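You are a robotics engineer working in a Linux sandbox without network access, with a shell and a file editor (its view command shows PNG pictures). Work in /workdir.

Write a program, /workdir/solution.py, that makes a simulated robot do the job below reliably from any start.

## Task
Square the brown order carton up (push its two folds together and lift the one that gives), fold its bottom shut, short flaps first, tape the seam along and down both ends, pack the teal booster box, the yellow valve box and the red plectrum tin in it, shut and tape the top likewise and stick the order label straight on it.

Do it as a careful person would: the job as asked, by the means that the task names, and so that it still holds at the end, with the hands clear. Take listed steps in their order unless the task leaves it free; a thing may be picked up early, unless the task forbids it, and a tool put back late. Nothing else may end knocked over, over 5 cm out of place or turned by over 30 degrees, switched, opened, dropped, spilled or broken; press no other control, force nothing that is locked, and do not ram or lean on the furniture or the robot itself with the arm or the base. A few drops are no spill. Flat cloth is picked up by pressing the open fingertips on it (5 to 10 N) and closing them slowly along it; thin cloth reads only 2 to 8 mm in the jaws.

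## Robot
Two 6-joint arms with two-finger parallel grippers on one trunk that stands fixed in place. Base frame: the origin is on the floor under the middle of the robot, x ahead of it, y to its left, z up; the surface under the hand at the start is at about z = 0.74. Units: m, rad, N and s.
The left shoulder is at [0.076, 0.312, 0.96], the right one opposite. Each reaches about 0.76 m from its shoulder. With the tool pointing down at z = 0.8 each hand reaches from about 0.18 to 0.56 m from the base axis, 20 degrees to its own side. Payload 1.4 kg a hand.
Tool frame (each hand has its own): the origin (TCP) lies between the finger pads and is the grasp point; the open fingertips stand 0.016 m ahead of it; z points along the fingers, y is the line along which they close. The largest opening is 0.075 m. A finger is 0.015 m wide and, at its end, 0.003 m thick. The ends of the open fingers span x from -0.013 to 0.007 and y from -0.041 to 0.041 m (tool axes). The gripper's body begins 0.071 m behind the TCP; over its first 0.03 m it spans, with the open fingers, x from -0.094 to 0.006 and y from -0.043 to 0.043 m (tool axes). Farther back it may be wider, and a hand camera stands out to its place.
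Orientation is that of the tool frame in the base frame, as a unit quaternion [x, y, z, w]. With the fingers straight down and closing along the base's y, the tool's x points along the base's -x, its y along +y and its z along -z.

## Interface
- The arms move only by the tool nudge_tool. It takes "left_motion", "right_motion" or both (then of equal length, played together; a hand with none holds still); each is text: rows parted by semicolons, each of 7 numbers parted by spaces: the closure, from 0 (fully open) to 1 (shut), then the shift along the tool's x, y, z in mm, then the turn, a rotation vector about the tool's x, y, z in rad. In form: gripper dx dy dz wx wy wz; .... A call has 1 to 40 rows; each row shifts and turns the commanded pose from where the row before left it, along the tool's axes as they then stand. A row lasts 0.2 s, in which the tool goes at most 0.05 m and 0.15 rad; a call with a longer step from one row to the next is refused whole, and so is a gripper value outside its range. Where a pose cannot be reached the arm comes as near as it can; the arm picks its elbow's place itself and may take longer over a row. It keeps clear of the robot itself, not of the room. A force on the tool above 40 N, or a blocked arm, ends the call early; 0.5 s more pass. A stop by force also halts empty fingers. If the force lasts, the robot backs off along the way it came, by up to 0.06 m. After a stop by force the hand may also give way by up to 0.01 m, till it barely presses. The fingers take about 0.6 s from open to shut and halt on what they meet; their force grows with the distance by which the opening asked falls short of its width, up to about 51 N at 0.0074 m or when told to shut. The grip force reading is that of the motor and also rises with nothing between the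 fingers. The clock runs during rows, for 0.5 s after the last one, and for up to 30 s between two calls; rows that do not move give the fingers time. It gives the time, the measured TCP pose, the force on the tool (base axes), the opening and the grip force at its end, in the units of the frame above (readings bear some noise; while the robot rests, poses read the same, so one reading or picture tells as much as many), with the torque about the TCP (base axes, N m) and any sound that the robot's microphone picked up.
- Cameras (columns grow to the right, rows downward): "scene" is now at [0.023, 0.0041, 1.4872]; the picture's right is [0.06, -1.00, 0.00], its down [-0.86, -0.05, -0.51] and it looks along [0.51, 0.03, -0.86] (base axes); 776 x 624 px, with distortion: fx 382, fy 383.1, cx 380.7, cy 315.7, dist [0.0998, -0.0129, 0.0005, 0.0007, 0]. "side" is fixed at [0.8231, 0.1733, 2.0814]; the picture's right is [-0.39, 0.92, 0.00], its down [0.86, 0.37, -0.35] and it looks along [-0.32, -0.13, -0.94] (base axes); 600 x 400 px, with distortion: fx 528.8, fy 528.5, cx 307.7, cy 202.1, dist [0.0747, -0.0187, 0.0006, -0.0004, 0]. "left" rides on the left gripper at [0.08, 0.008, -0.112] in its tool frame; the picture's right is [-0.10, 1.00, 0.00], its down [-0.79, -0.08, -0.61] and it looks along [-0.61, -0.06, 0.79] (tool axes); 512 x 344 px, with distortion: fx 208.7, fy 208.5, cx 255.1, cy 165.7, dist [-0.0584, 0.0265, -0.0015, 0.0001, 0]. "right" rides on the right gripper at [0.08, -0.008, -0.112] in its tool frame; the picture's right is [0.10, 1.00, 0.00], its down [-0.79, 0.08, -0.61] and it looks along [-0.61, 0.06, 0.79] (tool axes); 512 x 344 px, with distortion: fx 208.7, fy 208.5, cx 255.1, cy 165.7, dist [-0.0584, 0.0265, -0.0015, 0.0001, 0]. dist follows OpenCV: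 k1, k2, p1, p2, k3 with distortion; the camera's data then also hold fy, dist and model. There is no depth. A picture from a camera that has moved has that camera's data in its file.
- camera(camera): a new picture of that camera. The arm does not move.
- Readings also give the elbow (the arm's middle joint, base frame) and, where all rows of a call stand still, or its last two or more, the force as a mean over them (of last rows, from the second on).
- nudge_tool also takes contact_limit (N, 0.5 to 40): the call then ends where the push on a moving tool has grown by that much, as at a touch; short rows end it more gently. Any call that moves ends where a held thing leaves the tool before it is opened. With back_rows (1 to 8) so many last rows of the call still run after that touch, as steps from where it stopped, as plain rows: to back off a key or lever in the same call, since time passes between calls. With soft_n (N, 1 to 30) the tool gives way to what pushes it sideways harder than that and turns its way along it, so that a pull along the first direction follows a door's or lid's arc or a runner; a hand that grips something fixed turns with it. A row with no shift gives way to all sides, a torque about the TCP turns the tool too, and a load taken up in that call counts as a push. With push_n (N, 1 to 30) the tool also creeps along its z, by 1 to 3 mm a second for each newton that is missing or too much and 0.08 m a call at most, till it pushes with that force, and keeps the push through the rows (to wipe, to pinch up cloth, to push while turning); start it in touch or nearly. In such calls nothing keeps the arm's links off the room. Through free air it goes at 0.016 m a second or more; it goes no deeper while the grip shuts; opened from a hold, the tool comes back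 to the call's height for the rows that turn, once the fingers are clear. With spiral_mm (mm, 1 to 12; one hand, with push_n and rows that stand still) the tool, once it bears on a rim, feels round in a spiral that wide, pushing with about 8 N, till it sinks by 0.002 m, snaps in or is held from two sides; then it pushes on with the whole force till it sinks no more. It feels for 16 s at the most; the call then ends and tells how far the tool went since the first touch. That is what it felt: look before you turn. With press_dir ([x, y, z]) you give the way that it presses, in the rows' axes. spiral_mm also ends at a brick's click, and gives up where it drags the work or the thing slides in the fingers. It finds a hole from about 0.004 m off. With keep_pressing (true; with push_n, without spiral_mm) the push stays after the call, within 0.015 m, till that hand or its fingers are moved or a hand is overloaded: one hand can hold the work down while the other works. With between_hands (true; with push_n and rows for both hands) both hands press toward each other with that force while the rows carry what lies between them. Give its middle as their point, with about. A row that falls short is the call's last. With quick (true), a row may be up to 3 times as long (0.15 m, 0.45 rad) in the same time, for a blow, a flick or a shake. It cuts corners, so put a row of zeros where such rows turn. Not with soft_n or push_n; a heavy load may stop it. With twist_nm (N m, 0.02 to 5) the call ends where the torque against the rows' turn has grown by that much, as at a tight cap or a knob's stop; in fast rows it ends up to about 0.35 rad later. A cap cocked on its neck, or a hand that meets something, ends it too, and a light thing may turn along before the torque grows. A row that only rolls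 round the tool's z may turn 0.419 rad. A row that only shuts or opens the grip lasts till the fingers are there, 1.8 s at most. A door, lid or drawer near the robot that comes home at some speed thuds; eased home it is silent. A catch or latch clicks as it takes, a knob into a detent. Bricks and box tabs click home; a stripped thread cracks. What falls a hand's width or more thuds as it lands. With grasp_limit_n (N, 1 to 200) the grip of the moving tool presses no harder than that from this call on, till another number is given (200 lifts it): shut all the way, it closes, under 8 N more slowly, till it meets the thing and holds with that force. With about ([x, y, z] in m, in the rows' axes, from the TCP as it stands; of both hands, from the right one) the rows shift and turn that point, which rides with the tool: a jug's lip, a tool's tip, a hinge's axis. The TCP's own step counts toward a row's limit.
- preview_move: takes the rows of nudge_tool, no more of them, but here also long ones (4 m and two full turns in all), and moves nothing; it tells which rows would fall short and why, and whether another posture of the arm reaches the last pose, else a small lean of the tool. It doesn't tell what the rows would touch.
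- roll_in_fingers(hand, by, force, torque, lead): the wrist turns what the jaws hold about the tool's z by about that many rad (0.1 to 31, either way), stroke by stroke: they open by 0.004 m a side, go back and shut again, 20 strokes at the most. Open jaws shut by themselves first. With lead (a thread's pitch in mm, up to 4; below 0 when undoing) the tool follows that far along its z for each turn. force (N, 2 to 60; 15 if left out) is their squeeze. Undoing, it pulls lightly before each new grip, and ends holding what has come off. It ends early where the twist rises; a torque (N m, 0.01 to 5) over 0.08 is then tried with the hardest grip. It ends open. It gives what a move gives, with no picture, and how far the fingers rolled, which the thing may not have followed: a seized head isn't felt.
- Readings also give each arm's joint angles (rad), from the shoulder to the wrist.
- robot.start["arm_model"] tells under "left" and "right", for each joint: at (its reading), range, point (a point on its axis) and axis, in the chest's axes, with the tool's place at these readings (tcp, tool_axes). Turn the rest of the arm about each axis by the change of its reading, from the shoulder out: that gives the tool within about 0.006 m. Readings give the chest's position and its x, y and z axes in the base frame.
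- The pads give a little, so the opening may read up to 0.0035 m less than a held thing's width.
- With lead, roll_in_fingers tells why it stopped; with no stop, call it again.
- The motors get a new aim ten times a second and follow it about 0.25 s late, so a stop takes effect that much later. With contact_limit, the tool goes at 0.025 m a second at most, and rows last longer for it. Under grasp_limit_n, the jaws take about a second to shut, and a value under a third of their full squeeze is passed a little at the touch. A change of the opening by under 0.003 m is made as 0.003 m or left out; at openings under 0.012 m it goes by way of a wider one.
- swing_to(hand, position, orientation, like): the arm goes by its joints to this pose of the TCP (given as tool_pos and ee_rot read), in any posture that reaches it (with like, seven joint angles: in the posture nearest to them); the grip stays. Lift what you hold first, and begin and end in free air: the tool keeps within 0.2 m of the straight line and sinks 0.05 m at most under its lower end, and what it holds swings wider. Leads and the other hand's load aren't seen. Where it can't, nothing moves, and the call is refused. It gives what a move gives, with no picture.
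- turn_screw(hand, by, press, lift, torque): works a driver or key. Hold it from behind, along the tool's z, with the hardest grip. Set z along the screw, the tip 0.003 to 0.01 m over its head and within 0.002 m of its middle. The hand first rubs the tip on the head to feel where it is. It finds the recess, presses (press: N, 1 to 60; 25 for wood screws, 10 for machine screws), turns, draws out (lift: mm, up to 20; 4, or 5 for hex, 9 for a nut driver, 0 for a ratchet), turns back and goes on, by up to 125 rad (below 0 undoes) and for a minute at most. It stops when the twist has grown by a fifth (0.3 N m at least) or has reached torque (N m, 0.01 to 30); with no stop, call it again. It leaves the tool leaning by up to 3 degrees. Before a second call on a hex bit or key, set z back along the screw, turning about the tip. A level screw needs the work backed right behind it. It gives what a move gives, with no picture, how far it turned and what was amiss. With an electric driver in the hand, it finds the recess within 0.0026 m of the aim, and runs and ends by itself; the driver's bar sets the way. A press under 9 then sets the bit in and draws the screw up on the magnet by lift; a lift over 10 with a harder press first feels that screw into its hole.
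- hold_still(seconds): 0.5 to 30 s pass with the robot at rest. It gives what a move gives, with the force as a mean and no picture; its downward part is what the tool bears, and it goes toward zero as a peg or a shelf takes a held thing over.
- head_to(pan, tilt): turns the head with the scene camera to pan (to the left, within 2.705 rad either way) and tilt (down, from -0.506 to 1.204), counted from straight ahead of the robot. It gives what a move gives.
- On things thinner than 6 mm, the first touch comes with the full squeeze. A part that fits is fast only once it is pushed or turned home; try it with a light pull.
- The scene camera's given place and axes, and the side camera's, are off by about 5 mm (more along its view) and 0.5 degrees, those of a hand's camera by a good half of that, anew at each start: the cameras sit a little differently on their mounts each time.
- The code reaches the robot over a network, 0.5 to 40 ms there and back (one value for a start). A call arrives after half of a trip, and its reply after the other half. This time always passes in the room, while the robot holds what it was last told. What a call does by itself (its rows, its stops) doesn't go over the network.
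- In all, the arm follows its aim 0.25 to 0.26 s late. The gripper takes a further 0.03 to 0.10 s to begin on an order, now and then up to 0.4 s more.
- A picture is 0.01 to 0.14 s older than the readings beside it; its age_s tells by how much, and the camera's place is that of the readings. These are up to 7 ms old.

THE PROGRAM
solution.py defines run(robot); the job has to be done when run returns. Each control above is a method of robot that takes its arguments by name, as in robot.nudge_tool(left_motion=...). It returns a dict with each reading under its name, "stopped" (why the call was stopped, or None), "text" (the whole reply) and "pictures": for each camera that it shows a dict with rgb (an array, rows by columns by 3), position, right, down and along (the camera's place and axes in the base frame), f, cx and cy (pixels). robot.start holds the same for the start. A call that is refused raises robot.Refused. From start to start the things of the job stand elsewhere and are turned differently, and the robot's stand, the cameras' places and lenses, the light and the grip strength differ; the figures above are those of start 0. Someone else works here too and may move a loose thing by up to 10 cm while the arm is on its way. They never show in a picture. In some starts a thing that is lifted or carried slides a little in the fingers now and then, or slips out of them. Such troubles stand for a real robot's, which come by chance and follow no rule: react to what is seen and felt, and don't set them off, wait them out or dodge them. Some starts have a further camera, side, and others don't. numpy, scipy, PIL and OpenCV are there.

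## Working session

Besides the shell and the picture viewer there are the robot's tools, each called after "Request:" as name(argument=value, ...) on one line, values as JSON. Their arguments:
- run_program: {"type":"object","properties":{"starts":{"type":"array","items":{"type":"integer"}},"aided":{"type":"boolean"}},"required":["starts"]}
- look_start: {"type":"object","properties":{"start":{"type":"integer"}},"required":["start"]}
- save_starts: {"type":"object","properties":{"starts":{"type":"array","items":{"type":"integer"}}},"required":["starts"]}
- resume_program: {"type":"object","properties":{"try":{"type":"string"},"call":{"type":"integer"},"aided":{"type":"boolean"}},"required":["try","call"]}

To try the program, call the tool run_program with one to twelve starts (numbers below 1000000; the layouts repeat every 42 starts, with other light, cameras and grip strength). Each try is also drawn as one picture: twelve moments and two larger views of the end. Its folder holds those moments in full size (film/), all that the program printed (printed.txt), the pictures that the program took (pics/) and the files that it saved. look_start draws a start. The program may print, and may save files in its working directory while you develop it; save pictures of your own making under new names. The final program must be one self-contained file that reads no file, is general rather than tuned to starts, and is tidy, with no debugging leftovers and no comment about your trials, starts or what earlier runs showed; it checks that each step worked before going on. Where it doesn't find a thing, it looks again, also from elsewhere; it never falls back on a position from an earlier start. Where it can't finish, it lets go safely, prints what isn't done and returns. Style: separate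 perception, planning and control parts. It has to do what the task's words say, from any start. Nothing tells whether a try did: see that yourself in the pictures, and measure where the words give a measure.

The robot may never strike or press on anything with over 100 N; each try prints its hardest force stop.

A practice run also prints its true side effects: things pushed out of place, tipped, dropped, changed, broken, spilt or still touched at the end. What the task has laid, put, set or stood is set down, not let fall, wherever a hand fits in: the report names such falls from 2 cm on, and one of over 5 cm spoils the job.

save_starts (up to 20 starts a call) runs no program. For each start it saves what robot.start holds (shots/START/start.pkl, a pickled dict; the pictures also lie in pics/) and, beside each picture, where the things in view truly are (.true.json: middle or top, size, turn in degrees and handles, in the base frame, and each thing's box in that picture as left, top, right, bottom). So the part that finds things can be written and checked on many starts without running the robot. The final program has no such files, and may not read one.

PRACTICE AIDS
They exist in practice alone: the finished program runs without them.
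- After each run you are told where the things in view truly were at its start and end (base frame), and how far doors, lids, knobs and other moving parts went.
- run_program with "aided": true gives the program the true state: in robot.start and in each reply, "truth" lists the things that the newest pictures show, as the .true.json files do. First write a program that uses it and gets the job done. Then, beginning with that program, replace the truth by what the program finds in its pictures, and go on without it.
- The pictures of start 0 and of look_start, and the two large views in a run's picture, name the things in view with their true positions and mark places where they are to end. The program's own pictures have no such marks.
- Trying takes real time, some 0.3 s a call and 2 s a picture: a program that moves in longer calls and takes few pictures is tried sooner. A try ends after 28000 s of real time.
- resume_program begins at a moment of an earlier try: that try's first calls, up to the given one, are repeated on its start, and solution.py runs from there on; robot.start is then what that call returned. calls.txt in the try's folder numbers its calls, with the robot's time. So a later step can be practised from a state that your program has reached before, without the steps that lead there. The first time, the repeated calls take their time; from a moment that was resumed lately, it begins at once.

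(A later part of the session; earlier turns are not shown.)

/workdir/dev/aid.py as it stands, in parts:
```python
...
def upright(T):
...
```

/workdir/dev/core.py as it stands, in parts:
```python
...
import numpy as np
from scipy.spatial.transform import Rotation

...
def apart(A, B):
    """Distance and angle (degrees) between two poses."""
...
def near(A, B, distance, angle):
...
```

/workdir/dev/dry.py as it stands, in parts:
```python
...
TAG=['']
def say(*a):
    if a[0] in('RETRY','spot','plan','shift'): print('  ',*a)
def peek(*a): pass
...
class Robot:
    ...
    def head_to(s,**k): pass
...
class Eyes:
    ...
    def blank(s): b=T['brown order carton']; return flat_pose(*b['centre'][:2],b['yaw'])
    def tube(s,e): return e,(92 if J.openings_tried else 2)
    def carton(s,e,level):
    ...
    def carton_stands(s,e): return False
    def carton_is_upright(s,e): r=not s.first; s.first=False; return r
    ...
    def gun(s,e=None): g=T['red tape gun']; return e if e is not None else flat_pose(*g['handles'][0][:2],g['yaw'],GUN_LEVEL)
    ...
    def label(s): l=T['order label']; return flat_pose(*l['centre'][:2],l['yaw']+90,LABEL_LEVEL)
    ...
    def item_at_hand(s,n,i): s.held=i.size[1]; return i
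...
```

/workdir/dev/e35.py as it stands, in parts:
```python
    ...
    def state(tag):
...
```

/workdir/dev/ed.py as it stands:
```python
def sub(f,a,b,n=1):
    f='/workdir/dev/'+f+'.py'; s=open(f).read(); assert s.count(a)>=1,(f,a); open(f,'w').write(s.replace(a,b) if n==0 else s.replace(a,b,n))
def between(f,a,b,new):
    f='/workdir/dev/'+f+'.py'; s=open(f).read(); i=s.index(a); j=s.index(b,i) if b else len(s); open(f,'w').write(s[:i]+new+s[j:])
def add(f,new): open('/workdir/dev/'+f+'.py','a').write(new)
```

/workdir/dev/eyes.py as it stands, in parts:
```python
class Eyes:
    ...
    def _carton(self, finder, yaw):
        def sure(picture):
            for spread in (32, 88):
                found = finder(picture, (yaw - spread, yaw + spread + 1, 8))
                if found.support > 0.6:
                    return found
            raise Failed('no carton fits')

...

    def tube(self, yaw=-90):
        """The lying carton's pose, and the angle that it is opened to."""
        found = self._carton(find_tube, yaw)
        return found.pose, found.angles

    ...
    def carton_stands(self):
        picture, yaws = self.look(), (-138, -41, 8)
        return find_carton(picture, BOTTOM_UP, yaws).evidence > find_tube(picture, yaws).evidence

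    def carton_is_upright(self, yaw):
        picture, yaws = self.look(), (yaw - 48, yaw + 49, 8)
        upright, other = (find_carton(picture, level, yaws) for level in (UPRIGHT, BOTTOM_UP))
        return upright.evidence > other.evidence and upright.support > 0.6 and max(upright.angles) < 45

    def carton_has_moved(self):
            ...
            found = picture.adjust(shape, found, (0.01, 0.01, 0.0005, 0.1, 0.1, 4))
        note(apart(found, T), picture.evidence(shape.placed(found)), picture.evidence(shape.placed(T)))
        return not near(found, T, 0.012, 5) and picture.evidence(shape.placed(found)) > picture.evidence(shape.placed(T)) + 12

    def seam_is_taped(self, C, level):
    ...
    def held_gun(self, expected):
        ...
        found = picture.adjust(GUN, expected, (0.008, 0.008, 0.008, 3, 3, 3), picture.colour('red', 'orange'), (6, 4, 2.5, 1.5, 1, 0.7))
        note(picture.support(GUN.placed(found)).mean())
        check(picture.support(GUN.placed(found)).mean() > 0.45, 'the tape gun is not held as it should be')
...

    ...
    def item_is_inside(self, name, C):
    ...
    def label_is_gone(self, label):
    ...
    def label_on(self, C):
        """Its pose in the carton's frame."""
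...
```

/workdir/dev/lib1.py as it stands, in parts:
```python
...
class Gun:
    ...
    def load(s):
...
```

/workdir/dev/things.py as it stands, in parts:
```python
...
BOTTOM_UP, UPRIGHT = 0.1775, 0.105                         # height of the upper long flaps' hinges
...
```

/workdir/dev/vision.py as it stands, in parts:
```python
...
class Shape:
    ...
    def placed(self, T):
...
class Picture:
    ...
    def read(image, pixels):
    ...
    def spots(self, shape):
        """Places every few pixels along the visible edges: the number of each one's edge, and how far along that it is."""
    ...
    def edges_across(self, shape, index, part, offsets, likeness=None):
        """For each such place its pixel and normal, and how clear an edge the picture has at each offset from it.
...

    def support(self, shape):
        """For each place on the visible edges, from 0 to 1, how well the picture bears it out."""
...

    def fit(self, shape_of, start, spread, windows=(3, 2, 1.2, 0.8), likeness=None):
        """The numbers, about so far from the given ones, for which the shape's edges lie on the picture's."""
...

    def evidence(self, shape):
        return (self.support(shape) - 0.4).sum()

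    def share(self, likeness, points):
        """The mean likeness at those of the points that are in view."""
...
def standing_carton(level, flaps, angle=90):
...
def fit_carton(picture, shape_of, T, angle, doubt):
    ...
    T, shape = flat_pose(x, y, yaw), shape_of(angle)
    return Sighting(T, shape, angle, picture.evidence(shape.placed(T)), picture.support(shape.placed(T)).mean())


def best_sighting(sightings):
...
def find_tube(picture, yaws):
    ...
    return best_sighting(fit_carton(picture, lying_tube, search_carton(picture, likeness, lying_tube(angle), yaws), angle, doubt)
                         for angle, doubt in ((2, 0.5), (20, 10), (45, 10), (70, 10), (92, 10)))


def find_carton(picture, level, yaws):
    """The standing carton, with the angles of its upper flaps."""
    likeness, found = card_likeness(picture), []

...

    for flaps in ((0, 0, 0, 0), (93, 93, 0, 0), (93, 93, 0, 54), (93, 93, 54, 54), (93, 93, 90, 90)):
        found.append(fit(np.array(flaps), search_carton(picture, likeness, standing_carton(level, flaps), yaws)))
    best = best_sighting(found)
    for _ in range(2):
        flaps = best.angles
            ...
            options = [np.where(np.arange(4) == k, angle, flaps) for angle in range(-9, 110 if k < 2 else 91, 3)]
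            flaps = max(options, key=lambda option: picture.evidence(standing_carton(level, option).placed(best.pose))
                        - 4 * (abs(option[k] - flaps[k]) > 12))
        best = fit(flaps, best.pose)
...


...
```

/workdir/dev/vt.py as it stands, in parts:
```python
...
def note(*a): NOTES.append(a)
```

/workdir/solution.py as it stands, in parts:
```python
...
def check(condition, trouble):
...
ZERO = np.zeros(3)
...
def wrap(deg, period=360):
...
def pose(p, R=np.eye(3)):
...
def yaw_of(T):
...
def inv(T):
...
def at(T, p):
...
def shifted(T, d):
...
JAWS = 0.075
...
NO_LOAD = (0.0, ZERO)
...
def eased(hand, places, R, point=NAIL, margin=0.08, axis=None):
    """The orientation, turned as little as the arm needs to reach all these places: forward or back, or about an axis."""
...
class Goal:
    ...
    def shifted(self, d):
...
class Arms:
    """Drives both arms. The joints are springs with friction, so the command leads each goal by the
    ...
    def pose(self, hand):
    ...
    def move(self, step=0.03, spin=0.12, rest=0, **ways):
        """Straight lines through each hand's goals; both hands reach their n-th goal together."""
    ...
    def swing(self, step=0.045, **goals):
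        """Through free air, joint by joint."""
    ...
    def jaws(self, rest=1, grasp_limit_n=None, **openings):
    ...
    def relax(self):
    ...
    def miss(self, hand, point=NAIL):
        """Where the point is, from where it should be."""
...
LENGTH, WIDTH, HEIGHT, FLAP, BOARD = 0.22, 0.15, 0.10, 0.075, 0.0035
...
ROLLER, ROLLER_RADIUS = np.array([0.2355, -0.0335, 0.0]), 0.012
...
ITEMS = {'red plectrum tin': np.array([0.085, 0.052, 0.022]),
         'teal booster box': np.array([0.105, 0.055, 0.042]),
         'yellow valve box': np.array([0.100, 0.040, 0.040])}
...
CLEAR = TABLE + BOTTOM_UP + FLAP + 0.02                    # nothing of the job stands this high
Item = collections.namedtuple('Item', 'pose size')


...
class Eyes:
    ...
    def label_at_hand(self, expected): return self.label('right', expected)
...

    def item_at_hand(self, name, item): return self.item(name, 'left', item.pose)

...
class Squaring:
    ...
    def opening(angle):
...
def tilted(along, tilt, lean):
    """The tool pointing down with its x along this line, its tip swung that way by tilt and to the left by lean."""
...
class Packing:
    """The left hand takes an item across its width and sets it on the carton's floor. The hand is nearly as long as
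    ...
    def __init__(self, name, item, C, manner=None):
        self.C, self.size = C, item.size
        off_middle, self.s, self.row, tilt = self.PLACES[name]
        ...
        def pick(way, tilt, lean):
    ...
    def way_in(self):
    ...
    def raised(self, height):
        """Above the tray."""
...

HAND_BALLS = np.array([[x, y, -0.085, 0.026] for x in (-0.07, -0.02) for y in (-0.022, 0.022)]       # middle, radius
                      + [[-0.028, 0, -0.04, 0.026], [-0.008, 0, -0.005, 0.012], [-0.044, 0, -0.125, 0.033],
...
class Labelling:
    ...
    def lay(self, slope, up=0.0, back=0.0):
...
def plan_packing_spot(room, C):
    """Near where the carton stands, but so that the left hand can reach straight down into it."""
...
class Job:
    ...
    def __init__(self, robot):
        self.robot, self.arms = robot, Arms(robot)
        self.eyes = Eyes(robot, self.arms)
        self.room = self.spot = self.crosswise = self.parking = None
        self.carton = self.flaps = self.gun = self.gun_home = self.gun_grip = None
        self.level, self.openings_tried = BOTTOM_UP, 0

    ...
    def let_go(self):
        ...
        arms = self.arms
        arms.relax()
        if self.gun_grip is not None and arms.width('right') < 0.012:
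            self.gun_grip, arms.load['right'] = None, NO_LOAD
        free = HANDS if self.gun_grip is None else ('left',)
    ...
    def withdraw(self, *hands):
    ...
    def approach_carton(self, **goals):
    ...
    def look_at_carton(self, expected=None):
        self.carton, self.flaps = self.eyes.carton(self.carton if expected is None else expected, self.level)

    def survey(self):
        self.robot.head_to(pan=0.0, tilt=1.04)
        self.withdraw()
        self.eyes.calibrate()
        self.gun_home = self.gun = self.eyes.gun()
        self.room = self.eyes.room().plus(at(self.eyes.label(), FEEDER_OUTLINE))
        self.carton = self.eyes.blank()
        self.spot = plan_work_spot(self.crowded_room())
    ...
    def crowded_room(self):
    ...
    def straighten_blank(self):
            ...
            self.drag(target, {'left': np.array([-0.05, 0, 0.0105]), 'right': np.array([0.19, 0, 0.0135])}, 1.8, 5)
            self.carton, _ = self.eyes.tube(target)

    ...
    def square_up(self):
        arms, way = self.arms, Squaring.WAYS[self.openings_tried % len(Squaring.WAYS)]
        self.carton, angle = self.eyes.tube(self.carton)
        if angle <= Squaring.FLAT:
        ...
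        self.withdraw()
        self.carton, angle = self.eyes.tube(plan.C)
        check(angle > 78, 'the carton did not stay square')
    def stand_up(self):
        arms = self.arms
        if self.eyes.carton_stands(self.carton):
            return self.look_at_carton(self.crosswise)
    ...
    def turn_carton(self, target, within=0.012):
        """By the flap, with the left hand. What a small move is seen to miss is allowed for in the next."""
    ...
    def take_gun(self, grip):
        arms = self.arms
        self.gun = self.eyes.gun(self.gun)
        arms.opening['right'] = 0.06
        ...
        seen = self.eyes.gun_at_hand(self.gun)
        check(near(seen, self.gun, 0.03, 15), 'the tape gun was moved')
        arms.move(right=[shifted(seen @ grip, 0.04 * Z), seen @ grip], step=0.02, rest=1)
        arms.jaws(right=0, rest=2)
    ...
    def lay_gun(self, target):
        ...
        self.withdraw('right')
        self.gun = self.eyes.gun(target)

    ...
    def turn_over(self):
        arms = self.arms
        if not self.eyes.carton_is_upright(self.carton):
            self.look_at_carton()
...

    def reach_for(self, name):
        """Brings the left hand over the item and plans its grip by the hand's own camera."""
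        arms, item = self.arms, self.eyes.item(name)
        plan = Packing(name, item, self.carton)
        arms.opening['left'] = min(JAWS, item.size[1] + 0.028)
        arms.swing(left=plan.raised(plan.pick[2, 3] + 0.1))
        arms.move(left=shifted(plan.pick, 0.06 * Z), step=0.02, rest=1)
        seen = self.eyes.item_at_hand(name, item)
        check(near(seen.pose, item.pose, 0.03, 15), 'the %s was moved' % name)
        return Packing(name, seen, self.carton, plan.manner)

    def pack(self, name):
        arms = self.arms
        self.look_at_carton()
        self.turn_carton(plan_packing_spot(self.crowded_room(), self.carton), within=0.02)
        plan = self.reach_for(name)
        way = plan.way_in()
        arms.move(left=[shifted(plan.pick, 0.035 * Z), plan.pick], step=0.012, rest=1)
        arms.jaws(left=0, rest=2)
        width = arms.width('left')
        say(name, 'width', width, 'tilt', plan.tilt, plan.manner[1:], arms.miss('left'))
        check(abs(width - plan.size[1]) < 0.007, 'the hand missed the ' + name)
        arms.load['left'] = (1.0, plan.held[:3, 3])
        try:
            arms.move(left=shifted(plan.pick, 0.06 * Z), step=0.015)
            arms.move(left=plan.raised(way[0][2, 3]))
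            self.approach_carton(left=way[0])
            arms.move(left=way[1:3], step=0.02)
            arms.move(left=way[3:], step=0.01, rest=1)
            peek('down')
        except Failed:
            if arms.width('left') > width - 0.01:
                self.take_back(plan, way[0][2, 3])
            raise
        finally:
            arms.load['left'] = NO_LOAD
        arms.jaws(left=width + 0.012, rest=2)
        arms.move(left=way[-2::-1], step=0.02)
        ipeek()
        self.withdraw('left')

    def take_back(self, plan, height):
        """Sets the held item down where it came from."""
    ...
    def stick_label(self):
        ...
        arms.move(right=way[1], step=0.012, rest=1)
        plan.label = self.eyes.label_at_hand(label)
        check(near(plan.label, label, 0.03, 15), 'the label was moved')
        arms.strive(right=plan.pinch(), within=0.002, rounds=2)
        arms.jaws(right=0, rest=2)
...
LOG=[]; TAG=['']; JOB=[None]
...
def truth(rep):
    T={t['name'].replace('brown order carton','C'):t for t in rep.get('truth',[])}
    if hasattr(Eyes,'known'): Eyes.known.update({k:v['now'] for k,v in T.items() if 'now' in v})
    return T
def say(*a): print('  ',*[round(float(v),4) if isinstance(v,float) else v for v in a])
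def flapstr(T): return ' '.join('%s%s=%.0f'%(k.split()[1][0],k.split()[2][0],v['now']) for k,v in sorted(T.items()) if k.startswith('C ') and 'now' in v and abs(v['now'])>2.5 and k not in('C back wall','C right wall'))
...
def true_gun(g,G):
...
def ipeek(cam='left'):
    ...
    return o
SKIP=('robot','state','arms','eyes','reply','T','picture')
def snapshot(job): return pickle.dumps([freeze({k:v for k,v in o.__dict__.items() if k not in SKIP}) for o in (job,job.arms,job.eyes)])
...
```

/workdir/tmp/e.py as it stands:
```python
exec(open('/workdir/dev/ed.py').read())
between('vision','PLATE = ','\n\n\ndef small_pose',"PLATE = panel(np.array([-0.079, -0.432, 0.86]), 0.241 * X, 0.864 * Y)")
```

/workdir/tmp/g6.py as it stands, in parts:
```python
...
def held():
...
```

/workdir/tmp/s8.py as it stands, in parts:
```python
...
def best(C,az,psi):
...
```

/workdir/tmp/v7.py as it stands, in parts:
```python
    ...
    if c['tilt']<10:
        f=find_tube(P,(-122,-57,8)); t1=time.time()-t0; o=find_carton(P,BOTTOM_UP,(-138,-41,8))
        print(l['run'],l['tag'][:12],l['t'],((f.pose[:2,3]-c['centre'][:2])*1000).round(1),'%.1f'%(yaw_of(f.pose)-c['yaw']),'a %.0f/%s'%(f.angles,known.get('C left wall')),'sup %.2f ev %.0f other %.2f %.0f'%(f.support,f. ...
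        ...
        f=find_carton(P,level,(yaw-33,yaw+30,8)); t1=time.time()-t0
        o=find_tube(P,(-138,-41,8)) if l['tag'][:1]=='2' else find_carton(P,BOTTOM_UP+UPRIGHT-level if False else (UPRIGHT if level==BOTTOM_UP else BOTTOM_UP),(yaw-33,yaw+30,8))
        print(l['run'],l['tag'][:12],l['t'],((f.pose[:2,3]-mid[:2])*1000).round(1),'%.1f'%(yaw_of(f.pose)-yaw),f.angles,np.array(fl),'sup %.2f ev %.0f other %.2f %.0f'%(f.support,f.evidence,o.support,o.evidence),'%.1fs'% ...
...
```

View /workdir/tmp/a.png

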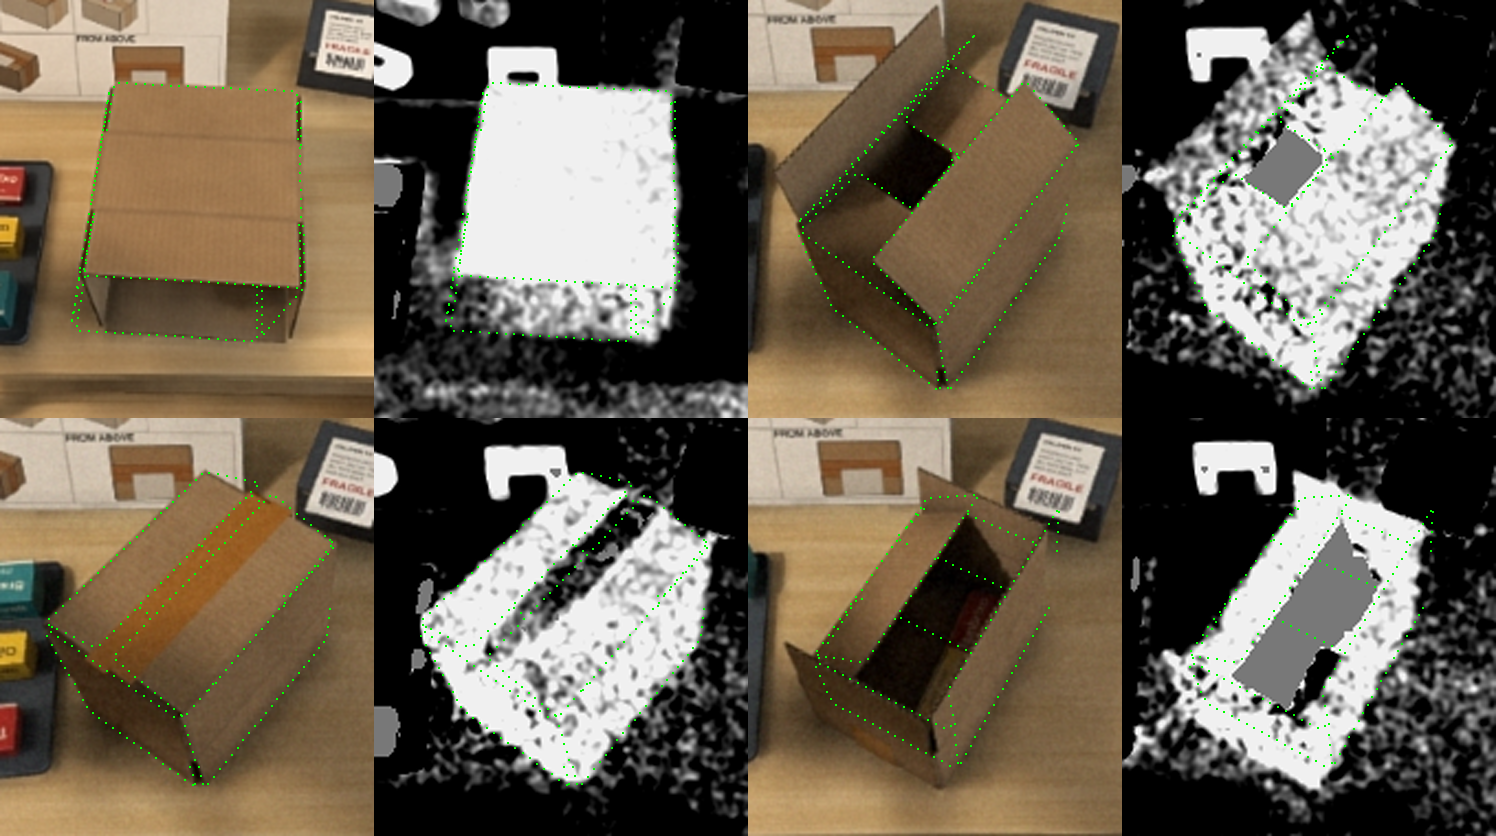

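```bash
cd /workdir; python3 - <<'E'
exec(open('/workdir/dev/ed.py').read())
between('vision','    def support(self','    def fit(self','''    def judge(self, shape):
        """How well the picture bears out the visible edges: summed over their length, and as a mean from 0 to 1.
        Edges that fall together count once."""
        index, part = self.spots(shape)
        if not len(index):
            return 0.0, 0.0
        offsets = np.arange(-2.5, 2.6, FINE)
        pixels, _, clear = self.edges_across(shape, index, part, offsets)
        support, weight = (clear * np.exp(-offsets ** 2 / 3)).max(1), 1 / np.exp(-cdist(pixels, pixels, 'sqeuclidean') / 8).sum(1)
        return weight @ (support - 0.4), np.average(support, weights=weight)

''')
sub('vision','''    def evidence(self, shape):
        return (self.support(shape) - 0.4).sum()

''','')
sub('core','from scipy.spatial.transform','from scipy.spatial.distance import cdist\nfrom scipy.spatial.transform')
sub('vision',"picture.evidence(shape.placed(T)), picture.support(shape.placed(T)).mean())","*picture.judge(shape.placed(T)))")
sub('vision',"((2, 0.5), (20, 10), (45, 10), (70, 10), (92, 10)))","[(2, 0.5), *[(deg, 5) for deg in (15, 30, 45, 60)], *[(deg, 2.5) for deg in (72, 80, 87, 94, 101)]])")
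sub('vision','''picture.evidence(standing_carton(level, option).placed(best.pose))
                        - 4 *''','''picture.judge(standing_carton(level, option).placed(best.pose))[0]
                        - 3 *''')
sub('vision','''def find_carton(picture, level, yaws):
    """The standing carton, with the angles of its upper flaps."""''','''OPEN, SHUT = (0, 0, 0, 0), (93, 93, 90, 90)
STAGES = (OPEN, (93, 93, 0, 0), (93, 93, 0, 54), (93, 93, 54, 54), SHUT)


def find_carton(picture, level, yaws, stages=STAGES):
    """The standing carton, with the angles of its upper flaps."""''')
sub('vision',"for flaps in ((0, 0, 0, 0), (93, 93, 0, 0), (93, 93, 0, 54), (93, 93, 54, 54), (93, 93, 90, 90)):","for flaps in stages:")
sub('vision',"""    best = best_sighting(found)
    for _ in range(2):""","""    best = best_sighting(found)
    for _ in range(2 * (len(stages) > 1)):""")
sub('eyes','''        upright, other = (find_carton(picture, level, yaws) for level in (UPRIGHT, BOTTOM_UP))
        return upright.evidence > other.evidence and upright.support > 0.6 and max(upright.angles) < 45
''','''        upright, other = find_carton(picture, UPRIGHT, yaws, [OPEN]), find_carton(picture, BOTTOM_UP, yaws, [SHUT])
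        note(upright.support, other.support)
        return upright.support > max(other.support, 0.62)
''')
sub('eyes',"find_carton(picture, BOTTOM_UP, yaws).evidence > find_tube","find_carton(picture, BOTTOM_UP, yaws, [OPEN]).evidence > find_tube")
sub('eyes','''        note(apart(found, T), picture.evidence(shape.placed(found)), picture.evidence(shape.placed(T)))
        return not near(found, T, 0.012, 5) and picture.evidence(shape.placed(found)) > picture.evidence(shape.placed(T)) + 12
''','''        note(*apart(found, T), *picture.judge(shape.placed(found)), *picture.judge(shape.placed(T)))
        return not near(found, T, 0.012, 5) and picture.judge(shape.placed(found))[0] > picture.judge(shape.placed(T))[0] + 10
''')
sub('eyes','picture.support(GUN.placed(found)).mean()','picture.judge(GUN.placed(found))[1]',0)
s=open('/workdir/tmp/v7.py').read()
s=s.replace("o=find_carton(P,BOTTOM_UP,(-138,-41,8))","o=find_carton(P,BOTTOM_UP,(-138,-41,8),[OPEN])").replace("find_carton(P,BOTTOM_UP+UPRIGHT-level if False else (UPRIGHT if level==BOTTOM_UP else BOTTOM_UP),(yaw-33,yaw+30,8))","find_carton(P,(UPRIGHT if level==BOTTOM_UP else BOTTOM_UP),(yaw-33,yaw+30,8),[OPEN if level==BOTTOM_UP else SHUT])")
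open('/workdir/tmp/v7.py','w').write(s)
E
python3 tmp/v7.py '066_start21' > tmp/o1.txt & python3 tmp/v7.py '066_start3*' > tmp/o2.txt; wait; (awk 'NR<13||NR>22' tmp/o1.txt; cat tmp/o2.txt) | cut -c11-
```

```text
1 0:survey 3.9 [0.7 0.7] 0.3 a 2/None sup 0.75 ev 43 other 0.32 -14 1.9s
1 1:straighten 19.9 [-0.2 -0.5] -0.3 a 3/None sup 0.76 ev 43 other 0.33 -12 1.7s
1 2:square_up 67.5 [0.3 5. ] 0.3 a 90/92.0 sup 0.85 ev 57 other 0.28 -20 2.1s
1 3:stand_up 92.0 [2.7 0.1] -0.3 [ 0  0 -3  0] [ 0.  -0.   0.   0.1] sup 0.84 ev 70 other 0.59 25 3.3s
1 4:fold_short 120.0 [2.4 1.8] 0.6 [105  84  -6   0] [97.4 -0.   0.   0.1] sup 0.81 ev 62 other 0.33 -10 3.2s
1 5:fold_long_ 139.7 [3.3 1.8] -0.6 [ 84 102  -3   0] [97.3 -0.  -6.9  0.1] sup 0.77 ev 62 other 0.59 28 2.2s
1 5:fold_long_ 177.5 [-0.2  0.4] -0.2 [93 96 -3 57] [97.3 -0.  -3.7  0.1] sup 0.72 ev 55 other 0.39 -1 2.9s
1 5:fold_long_ 216.2 [0.5 1.6] 0.3 [ 99 105  54  51] [97.2 -0.  53.1  0.1] sup 0.79 ev 67 other 0.61 31 3.3s
1 6:tape 235.1 [0.3 1.6] 0.3 [ 96 108  54  51] [97.2 -0.  53.1  0.1] sup 0.79 ev 66 other 0.60 30 2.8s
1 6:tape 317.5 [-2.   1.3] 0.6 [108  96  66  75] [97.2 -0.  53.1  0.1] sup 0.68 ev 46 other 0.41 2 2.8s
1 7:turn_over 349.4 [1.6 1. ] -0.2 [0 0 3 0] [ 0.  -0.   0.7  0. ] sup 0.80 ev 59 other 0.73 48 1.8s
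1 8:pack 366.3 [0.9 2.1] -0.1 [0 0 3 0] [ 0.  -0.   0.7  0. ] sup 0.78 ev 57 other 0.75 50 2.1s
1 10:fold_long 639.9 [-0.6  1.1] 0.1 [3 0 9 0] [ 1.3 -0.8  7.6  1.2] sup 0.78 ev 53 other 0.62 31 1.7s
1 10:fold_long 680.3 [-0.4  1.3] 0.4 [ 3 -3 60  0] [ 1.3 -0.8 57.4  1.2] sup 0.81 ev 58 other 0.46 8 1.6s
 0:survey 5.4 [-0.2  0.2] 0.4 a 2/None sup 0.80 ev 43 other 0.23 -26 1.8s
 2:square_up 52.0 [4.8 3.3] -2.0 a 3/2.0 sup 0.72 ev 34 other 0.25 -23 1.6s
3 0:survey 4.6 [-2.6  3.9] -1.0 a 5/None sup 0.75 ev 38 other 0.27 -18 1.6s
3 1:straighten 21.0 [-0.1  0.2] 0.3 a 2/None sup 0.76 ev 36 other 0.21 -28 2.4s
3 2:square_up 67.7 [-1.   1.1] -0.4 a 92/92.2 sup 0.84 ev 47 other 0.18 -31 2.4s
3 3:stand_up 90.0 [ 1.7 -1.5] -0.5 [ 0  0 -3  0] [ 0.  -0.   0.   0.1] sup 0.88 ev 61 other 0.51 13 2.9s
3 4:fold_short 122.0 [ 1.9 -1.1] -0.1 [102  99  -3   0] [97.8 96.8  0.   0.1] sup 0.83 ev 53 other 0.37 -4 2.8s
3 5:fold_long_ 143.0 [-0.6  0.7] -0.2 [96 99 -3  0] [97.8 96.8  0.  -0. ] sup 0.80 ev 59 other 0.57 21 2.4s
3 5:fold_long_ 160.3 [1.2 0.2] -0.6 [96 99 -3 -3] [97.6 96.8  0.  -1.1] sup 0.79 ev 58 other 0.58 22 2.8s
3 5:fold_long_ 197.8 [0.1 0.6] 0.3 [96 96  0 54] [97.6 96.8  0.  53.1] sup 0.71 ev 45 other 0.50 12 2.9s
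3 5:fold_long_ 235.6 [-0.6  0.8] 0.2 [96 99 54 54] [97.6 96.8  0.  52.8] sup 0.71 ev 43 other 0.49 11 2.8s
3 6:tape 255.0 [-0.3  0.8] 0.3 [96 99 54 54] [97.6 96.8  0.  52.8] sup 0.71 ev 44 other 0.49 11 2.6s
3 6:tape 333.4 [0.1 0.8] -0.2 [ 99 105  87  90] [97.6 96.8  0.  90.4] sup 0.65 ev 27 other 0.56 18 2.2s
3 7:turn_over 367.5 [116.3   7.8] -38.4 [93 93 72 87] [96.  96.8  0.  90.2] sup 0.28 ev -12 other 0.31 -10 2.0s
```

```bash
cd /workdir; python3 - <<'E'
exec(open('/workdir/dev/ed.py').read())
sub('eyes','upright.support > max(other.support, 0.62)','upright.support > max(other.support - 0.05, 0.62)')
sub('eyes','found.support > 0.6:','found.support > 0.52:')
sub('steps',"self.carton, self.flaps = self.eyes.carton(self.carton if expected is None else expected, self.level)","self.carton, self.flaps = self.eyes.carton(self.level, yaw_of(self.carton if expected is None else expected))")
sub('steps',"        self.robot.head_to(pan=0.0, tilt=1.04)\n","")
sub('steps',"self.carton = self.eyes.blank()","self.carton, _ = self.eyes.tube()")
sub('steps',"self.eyes.tube(target)","self.eyes.tube()")
sub('steps',"self.eyes.tube(self.carton)","self.eyes.tube()",0)
sub('steps',"self.eyes.tube(plan.C)","self.eyes.tube()")
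sub('eyes',"def tube(self, yaw=-90):","def tube(self):")
sub('eyes',"self._carton(find_tube, yaw)","self._carton(find_tube, -90)")
sub('steps',"self.eyes.carton_stands(self.carton)","self.eyes.carton_stands()")
sub('steps',"self.eyes.gun(self.gun)","self.eyes.gun()")
sub('steps',"self.eyes.gun(target)","self.eyes.gun()")
sub('steps',"self.eyes.carton_is_upright(self.carton)","self.eyes.carton_is_upright(yaw_of(self.carton))",0)
sub('steps',"""        check(near(seen, self.gun, 0.03, 15), 'the tape gun was moved')
""","")
sub('steps',"""        self.robot, self.arms = robot, Arms(robot)
""","""        self.arms = Arms(robot)
""")
sub('steps',"self.level, self.openings_tried = BOTTOM_UP, 0","self.level, self.openings_tried, self.lifted = BOTTOM_UP, 0, set()")
between('steps','    def reach_for(','    def take_back','''    def reach_for(self, name):
        """Brings the left hand over the item and plans its grip by the hand's own camera."""
        arms, item = self.arms, self.eyes.item(name, self.gun)
        plan = Packing(name, item, self.carton)
        arms.opening['left'] = min(JAWS, plan.size[1] + 0.028)
        arms.swing(left=plan.raised(plan.pick[2, 3] + 0.1))
        arms.move(left=shifted(plan.pick, 0.06 * Z), step=0.02, rest=1)
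        return Packing(name, self.eyes.item_at_hand(name, item), self.carton, plan.manner)

    def is_packed(self, name):
        self.arms.swing(left=looking_into(self.carton))
        inside = self.eyes.item_is_inside(name, self.carton)
        ipeek()
        self.withdraw('left')
        return inside

    def pack(self, name):
        arms = self.arms
        self.look_at_carton()
        if name in self.lifted and self.is_packed(name):
            return
        self.turn_carton(plan_packing_spot(self.crowded_room(), self.carton), within=0.02)
        plan = self.reach_for(name)
        way = plan.way_in()
        arms.move(left=[shifted(plan.pick, 0.035 * Z), plan.pick], step=0.012, rest=1)
        arms.jaws(left=0, rest=2)
        width = arms.width('left')
        say(name, 'width', width, 'tilt', plan.tilt, plan.manner[1:], arms.miss('left'))
        check(abs(width - plan.size[1:]).min() < 0.007, 'the hand missed the ' + name)
        self.lifted.add(name)
        arms.load['left'] = (1.0, plan.held[:3, 3])
        try:
            arms.move(left=shifted(plan.pick, 0.06 * Z), step=0.015)
            arms.move(left=plan.raised(way[0][2, 3]))
            self.approach_carton(left=way[0])
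            arms.move(left=way[1:3], step=0.02)
            arms.move(left=way[3:], step=0.01, rest=1)
            peek('down')
        except Failed:
            if arms.width('left') > width - 0.01:
                self.take_back(plan, way[0][2, 3])
            raise
        finally:
            arms.load['left'] = NO_LOAD
        arms.jaws(left=width + 0.012, rest=2)
        arms.move(left=way[-2::-1], step=0.02)
        check(self.is_packed(name), 'the %s is not in the carton' % name)

''')
sub('steps','''        plan.label = self.eyes.label_at_hand(label)
        check(near(plan.label, label, 0.03, 15), 'the label was moved')
''','''        plan.label = pose(self.eyes.label_at_hand(label)[:3, 3], label[:3, :3])
''')
sub('steps','''        arms.relax()
        arms.swing(right=plan.lay(42, 0.04), step=0.02)''','''        arms.relax()
        check(self.eyes.label_is_gone(plan.label), 'the hand missed the label')
        arms.swing(right=plan.lay(42, 0.04), step=0.02)''')
sub('steps','''        self.withdraw()
        ipeek('scene')''','''        self.withdraw()
        ipeek('scene')
        self.look_at_carton()
        say('label', yaw_of(self.eyes.label_on(self.carton)))''')
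sub('moves','''        self.C, self.size = C, item.size''','''        self.C, self.size = C, ITEMS[name]''')
sub('moves','item.pose','item',0)
sub('things',"Item = collections.namedtuple('Item', 'pose size')\n","")
sub('moves','''HAND_BALLS = ''','''def looking_into(C):
    place = at(C, (0.02, 0, UPRIGHT + FLAP + 0.06))
    return pose(place, eased('left', place, tilted(C[:3, 0], -10, 0), ZERO))


HAND_BALLS = ''')
sub('hooks',"    if hasattr(Eyes,'known'): Eyes.known.update({k:v['now'] for k,v in T.items() if 'now' in v})\n","    KNOWN.update({k:v['now'] for k,v in T.items() if 'now' in v})\n")
sub('hooks',"def say(*a)",'''KNOWN={}; NOTES=[]; SEEN=[{}]; WHAT=['']
def note(*a): NOTES.extend(round(float(v),3) if np.ndim(v)==0 else v for v in a)
def _shot(s,cam):
    r=s.robot.camera(camera=cam); SEEN[0]=truth(r)
    LOG.append(dict(t=s.arms.state['t'],tag=TAG[0],what=WHAT[0][0],args=WHAT[0][1],cam=cam,mount=s.mount,truth=SEEN[0],known=dict(KNOWN),shot=r['pictures'][cam],state={k:v for k,v in s.arms.state.items() if k not in('pictures','text','truth')}))
    return r['pictures'][cam]
Eyes._shot=_shot
def mm(v): return (np.array(v)*1000).round().astype(int)
def _report(name,a,r):
    T=SEEN[0]; c=T.get('C'); g=T.get('red tape gun'); out=[]
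    if name=='tube':
        out=[mm(r[0][:2,3]),round(yaw_of(r[0])),'a',round(r[1])]
        if c: out+=['err',mm(r[0][:2,3]-c['centre'][:2]),round(yaw_of(r[0])-c['yaw'],1),KNOWN.get('C left wall')]
    elif name=='carton':
        out=[mm(r[0][:2,3]),round(yaw_of(r[0])),*[int(v) for d in r[1].values() for v in d.values()]]
        if c: p=at(inv(r[0]),c['centre']); out+=['err',mm([p[0],abs(p[1])-.0768]),round(wrap(yaw_of(r[0])-c['yaw'],180),1),c['tilt'],flapstr(T)]
    elif name in('gun','gun_at_hand'):
        out=[mm(r[:3,3]),round(yaw_of(r))]
        if g: out+=['err',mm(r[:3,3]-g['handles'][0][:3]),round(wrap(yaw_of(r)-g['yaw']))]
    elif name=='held_gun':
        out=[mm(at(r,ROLLER)-at(a[0],ROLLER))]
        if g: out+=['err',mm(at(r,ROLLER)-at(true_gun(g,r),ROLLER))]
    elif name in('item','item_at_hand','label','label_at_hand'):
        t=T.get(a[0] if name[0]=='i' else 'order label'); out=[mm(r[:3,3]),round(yaw_of(r))]
        if t: out+=['err',mm(r[:3,3]-t['centre']),round(wrap(yaw_of(r)-t['yaw']-90*(name[0]=='l'),180))]
    elif name=='label_on': out=[mm(r[:2,3]),round(yaw_of(r),1)]
    elif name=='room': out=[r.edge]
    elif name=='carton_has_moved' and not r and not(NOTES[0]>.012): return
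    else: out=[r]
    if name in('tube','carton'): out+=['sup',round(JOB[0].eyes.last.support,2)]
    line=' '.join(map(str,out+NOTES))
    if line[:14]!=SEEN[-1].get(name): print('   >',name,JOB[0].arms.state['t'],line)
    SEEN[-1][name]=line[:14]
SEEN.append({})
def _watched(name):
    f=getattr(Eyes,name)
    def g(s,*a):
        WHAT[0]=(name,a); NOTES.clear()
        try: r=f(s,*a)
        except Failed as e: print('   >',name,'FAILED',e,NOTES); raise
        try: _report(name,a,r)
        except Exception as e: print('   report error',name,repr(e))
        return r
    setattr(Eyes,name,g)
for _n in [n for n in vars(Eyes) if n[0]!='_' and n not in('look','TILT')]: _watched(_n)
def say(*a)''')
sub('hooks',"SKIP=('robot','state','arms','eyes','reply','T','picture')","SKIP=('robot','state','arms','eyes','last')")
E
python3 dev/mk3.py peek=tap && python3 -c "
exec(open('/workdir/solution.py').read())"; cat dev/dry.py | head -50
```

```text
"""dry.py STARTS : runs the control on an ideal robot with ideal eyes"""
import sys,json,glob,pickle,time
exec(''.join(open('/workdir/dev/'+f+'.py').read() for f in ('core','things','vision','plan','moves','steps')))
np.set_printoptions(precision=3,suppress=True,linewidth=200)
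TAG=['']
def say(*a):
    if a[0] in('RETRY','spot','plan','shift'): print('  ',*a)
def peek(*a): pass
gpeek=fpeek=ipeek=peek
def alltruth(s):
    T={}
    for f in glob.glob('/workdir/shots/%d/pics/*.true.json'%s): T.update({t['name']:t for t in list(json.load(open(f)).values())[-1]})
    for f in glob.glob('/workdir/runs/*_start%d/log.pkl'%s):
        if int(f.split('/')[-2][:3])<70: continue
        for l in pickle.load(open(f,'rb')):
            if 'truth' in l and l['tag'].startswith('0:'): T.update({k.replace('C','brown order carton') if k=='C' else k:v for k,v in l['truth'].items()})
    return T
class Robot:
    class Refused(Exception): pass
    def __init__(s,st): s.start=st; s.st=dict(st); s.st['stopped']=None; s.t=0
    def head_to(s,**k): pass
    def preview_move(s,**k): return dict(text='ok')
    def hold_still(s,seconds): s.st=dict(s.st,t=s.st['t']+seconds); return s.st
    def nudge_tool(s,**k):
        A=J.arms; st=dict(s.st); n=0
        for h in HANDS:
            if h+'_motion' in k:
                n=k[h+'_motion'].count(';')+1; assert n<=40
                T=A.goal[h].T
                if h=='right' and TAG[0].startswith('squar') and abs(A.goal[h].wrench[:3]).max()>5: pass
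                st[h+'_tool_pos']=T[:3,3]; st[h+'_ee_rot']=Rotation.from_matrix(T[:3,:3]).as_quat()
                w=A.opening[h]
                if w==0: w=.0025
                if w<.01 and h=='right' and ('tap' in TAG[0]): w=.022
                if w<.01 and h=='left' and J.eyes.held: w=J.eyes.held
                st[h+'_width']=w
        st['t']+=.2*n+.5; st['text']='heard: rip'; s.st=st; return st
_p=Arms._play
def _play(s,paths,**k):
    for h,p in paths.items():
        m=min(p,key=lambda g:solve(h,g.T)[1]); q,v=solve(h,m.T)
        if v<MARGIN:
            f=sys._getframe(1)
            while f.f_code.co_name in('move','both','swing','shift','strive','jaws','approach_carton','withdraw','roll'): f=f.f_back
            key=(TAG[0][:14],f.f_code.co_name,f.f_lineno,h)
            if key not in SEEN: SEEN.add(key); print('  ! reach',*key,round(v,2),q.round(2))
    return _p(s,paths,**k)
Arms._play=_play; MARGIN=0.02
def rect(t):
    C=flat_pose(*t['centre'][:2],t['yaw']); a,b=t['size'][0]/2,t['size'][1]/2
```

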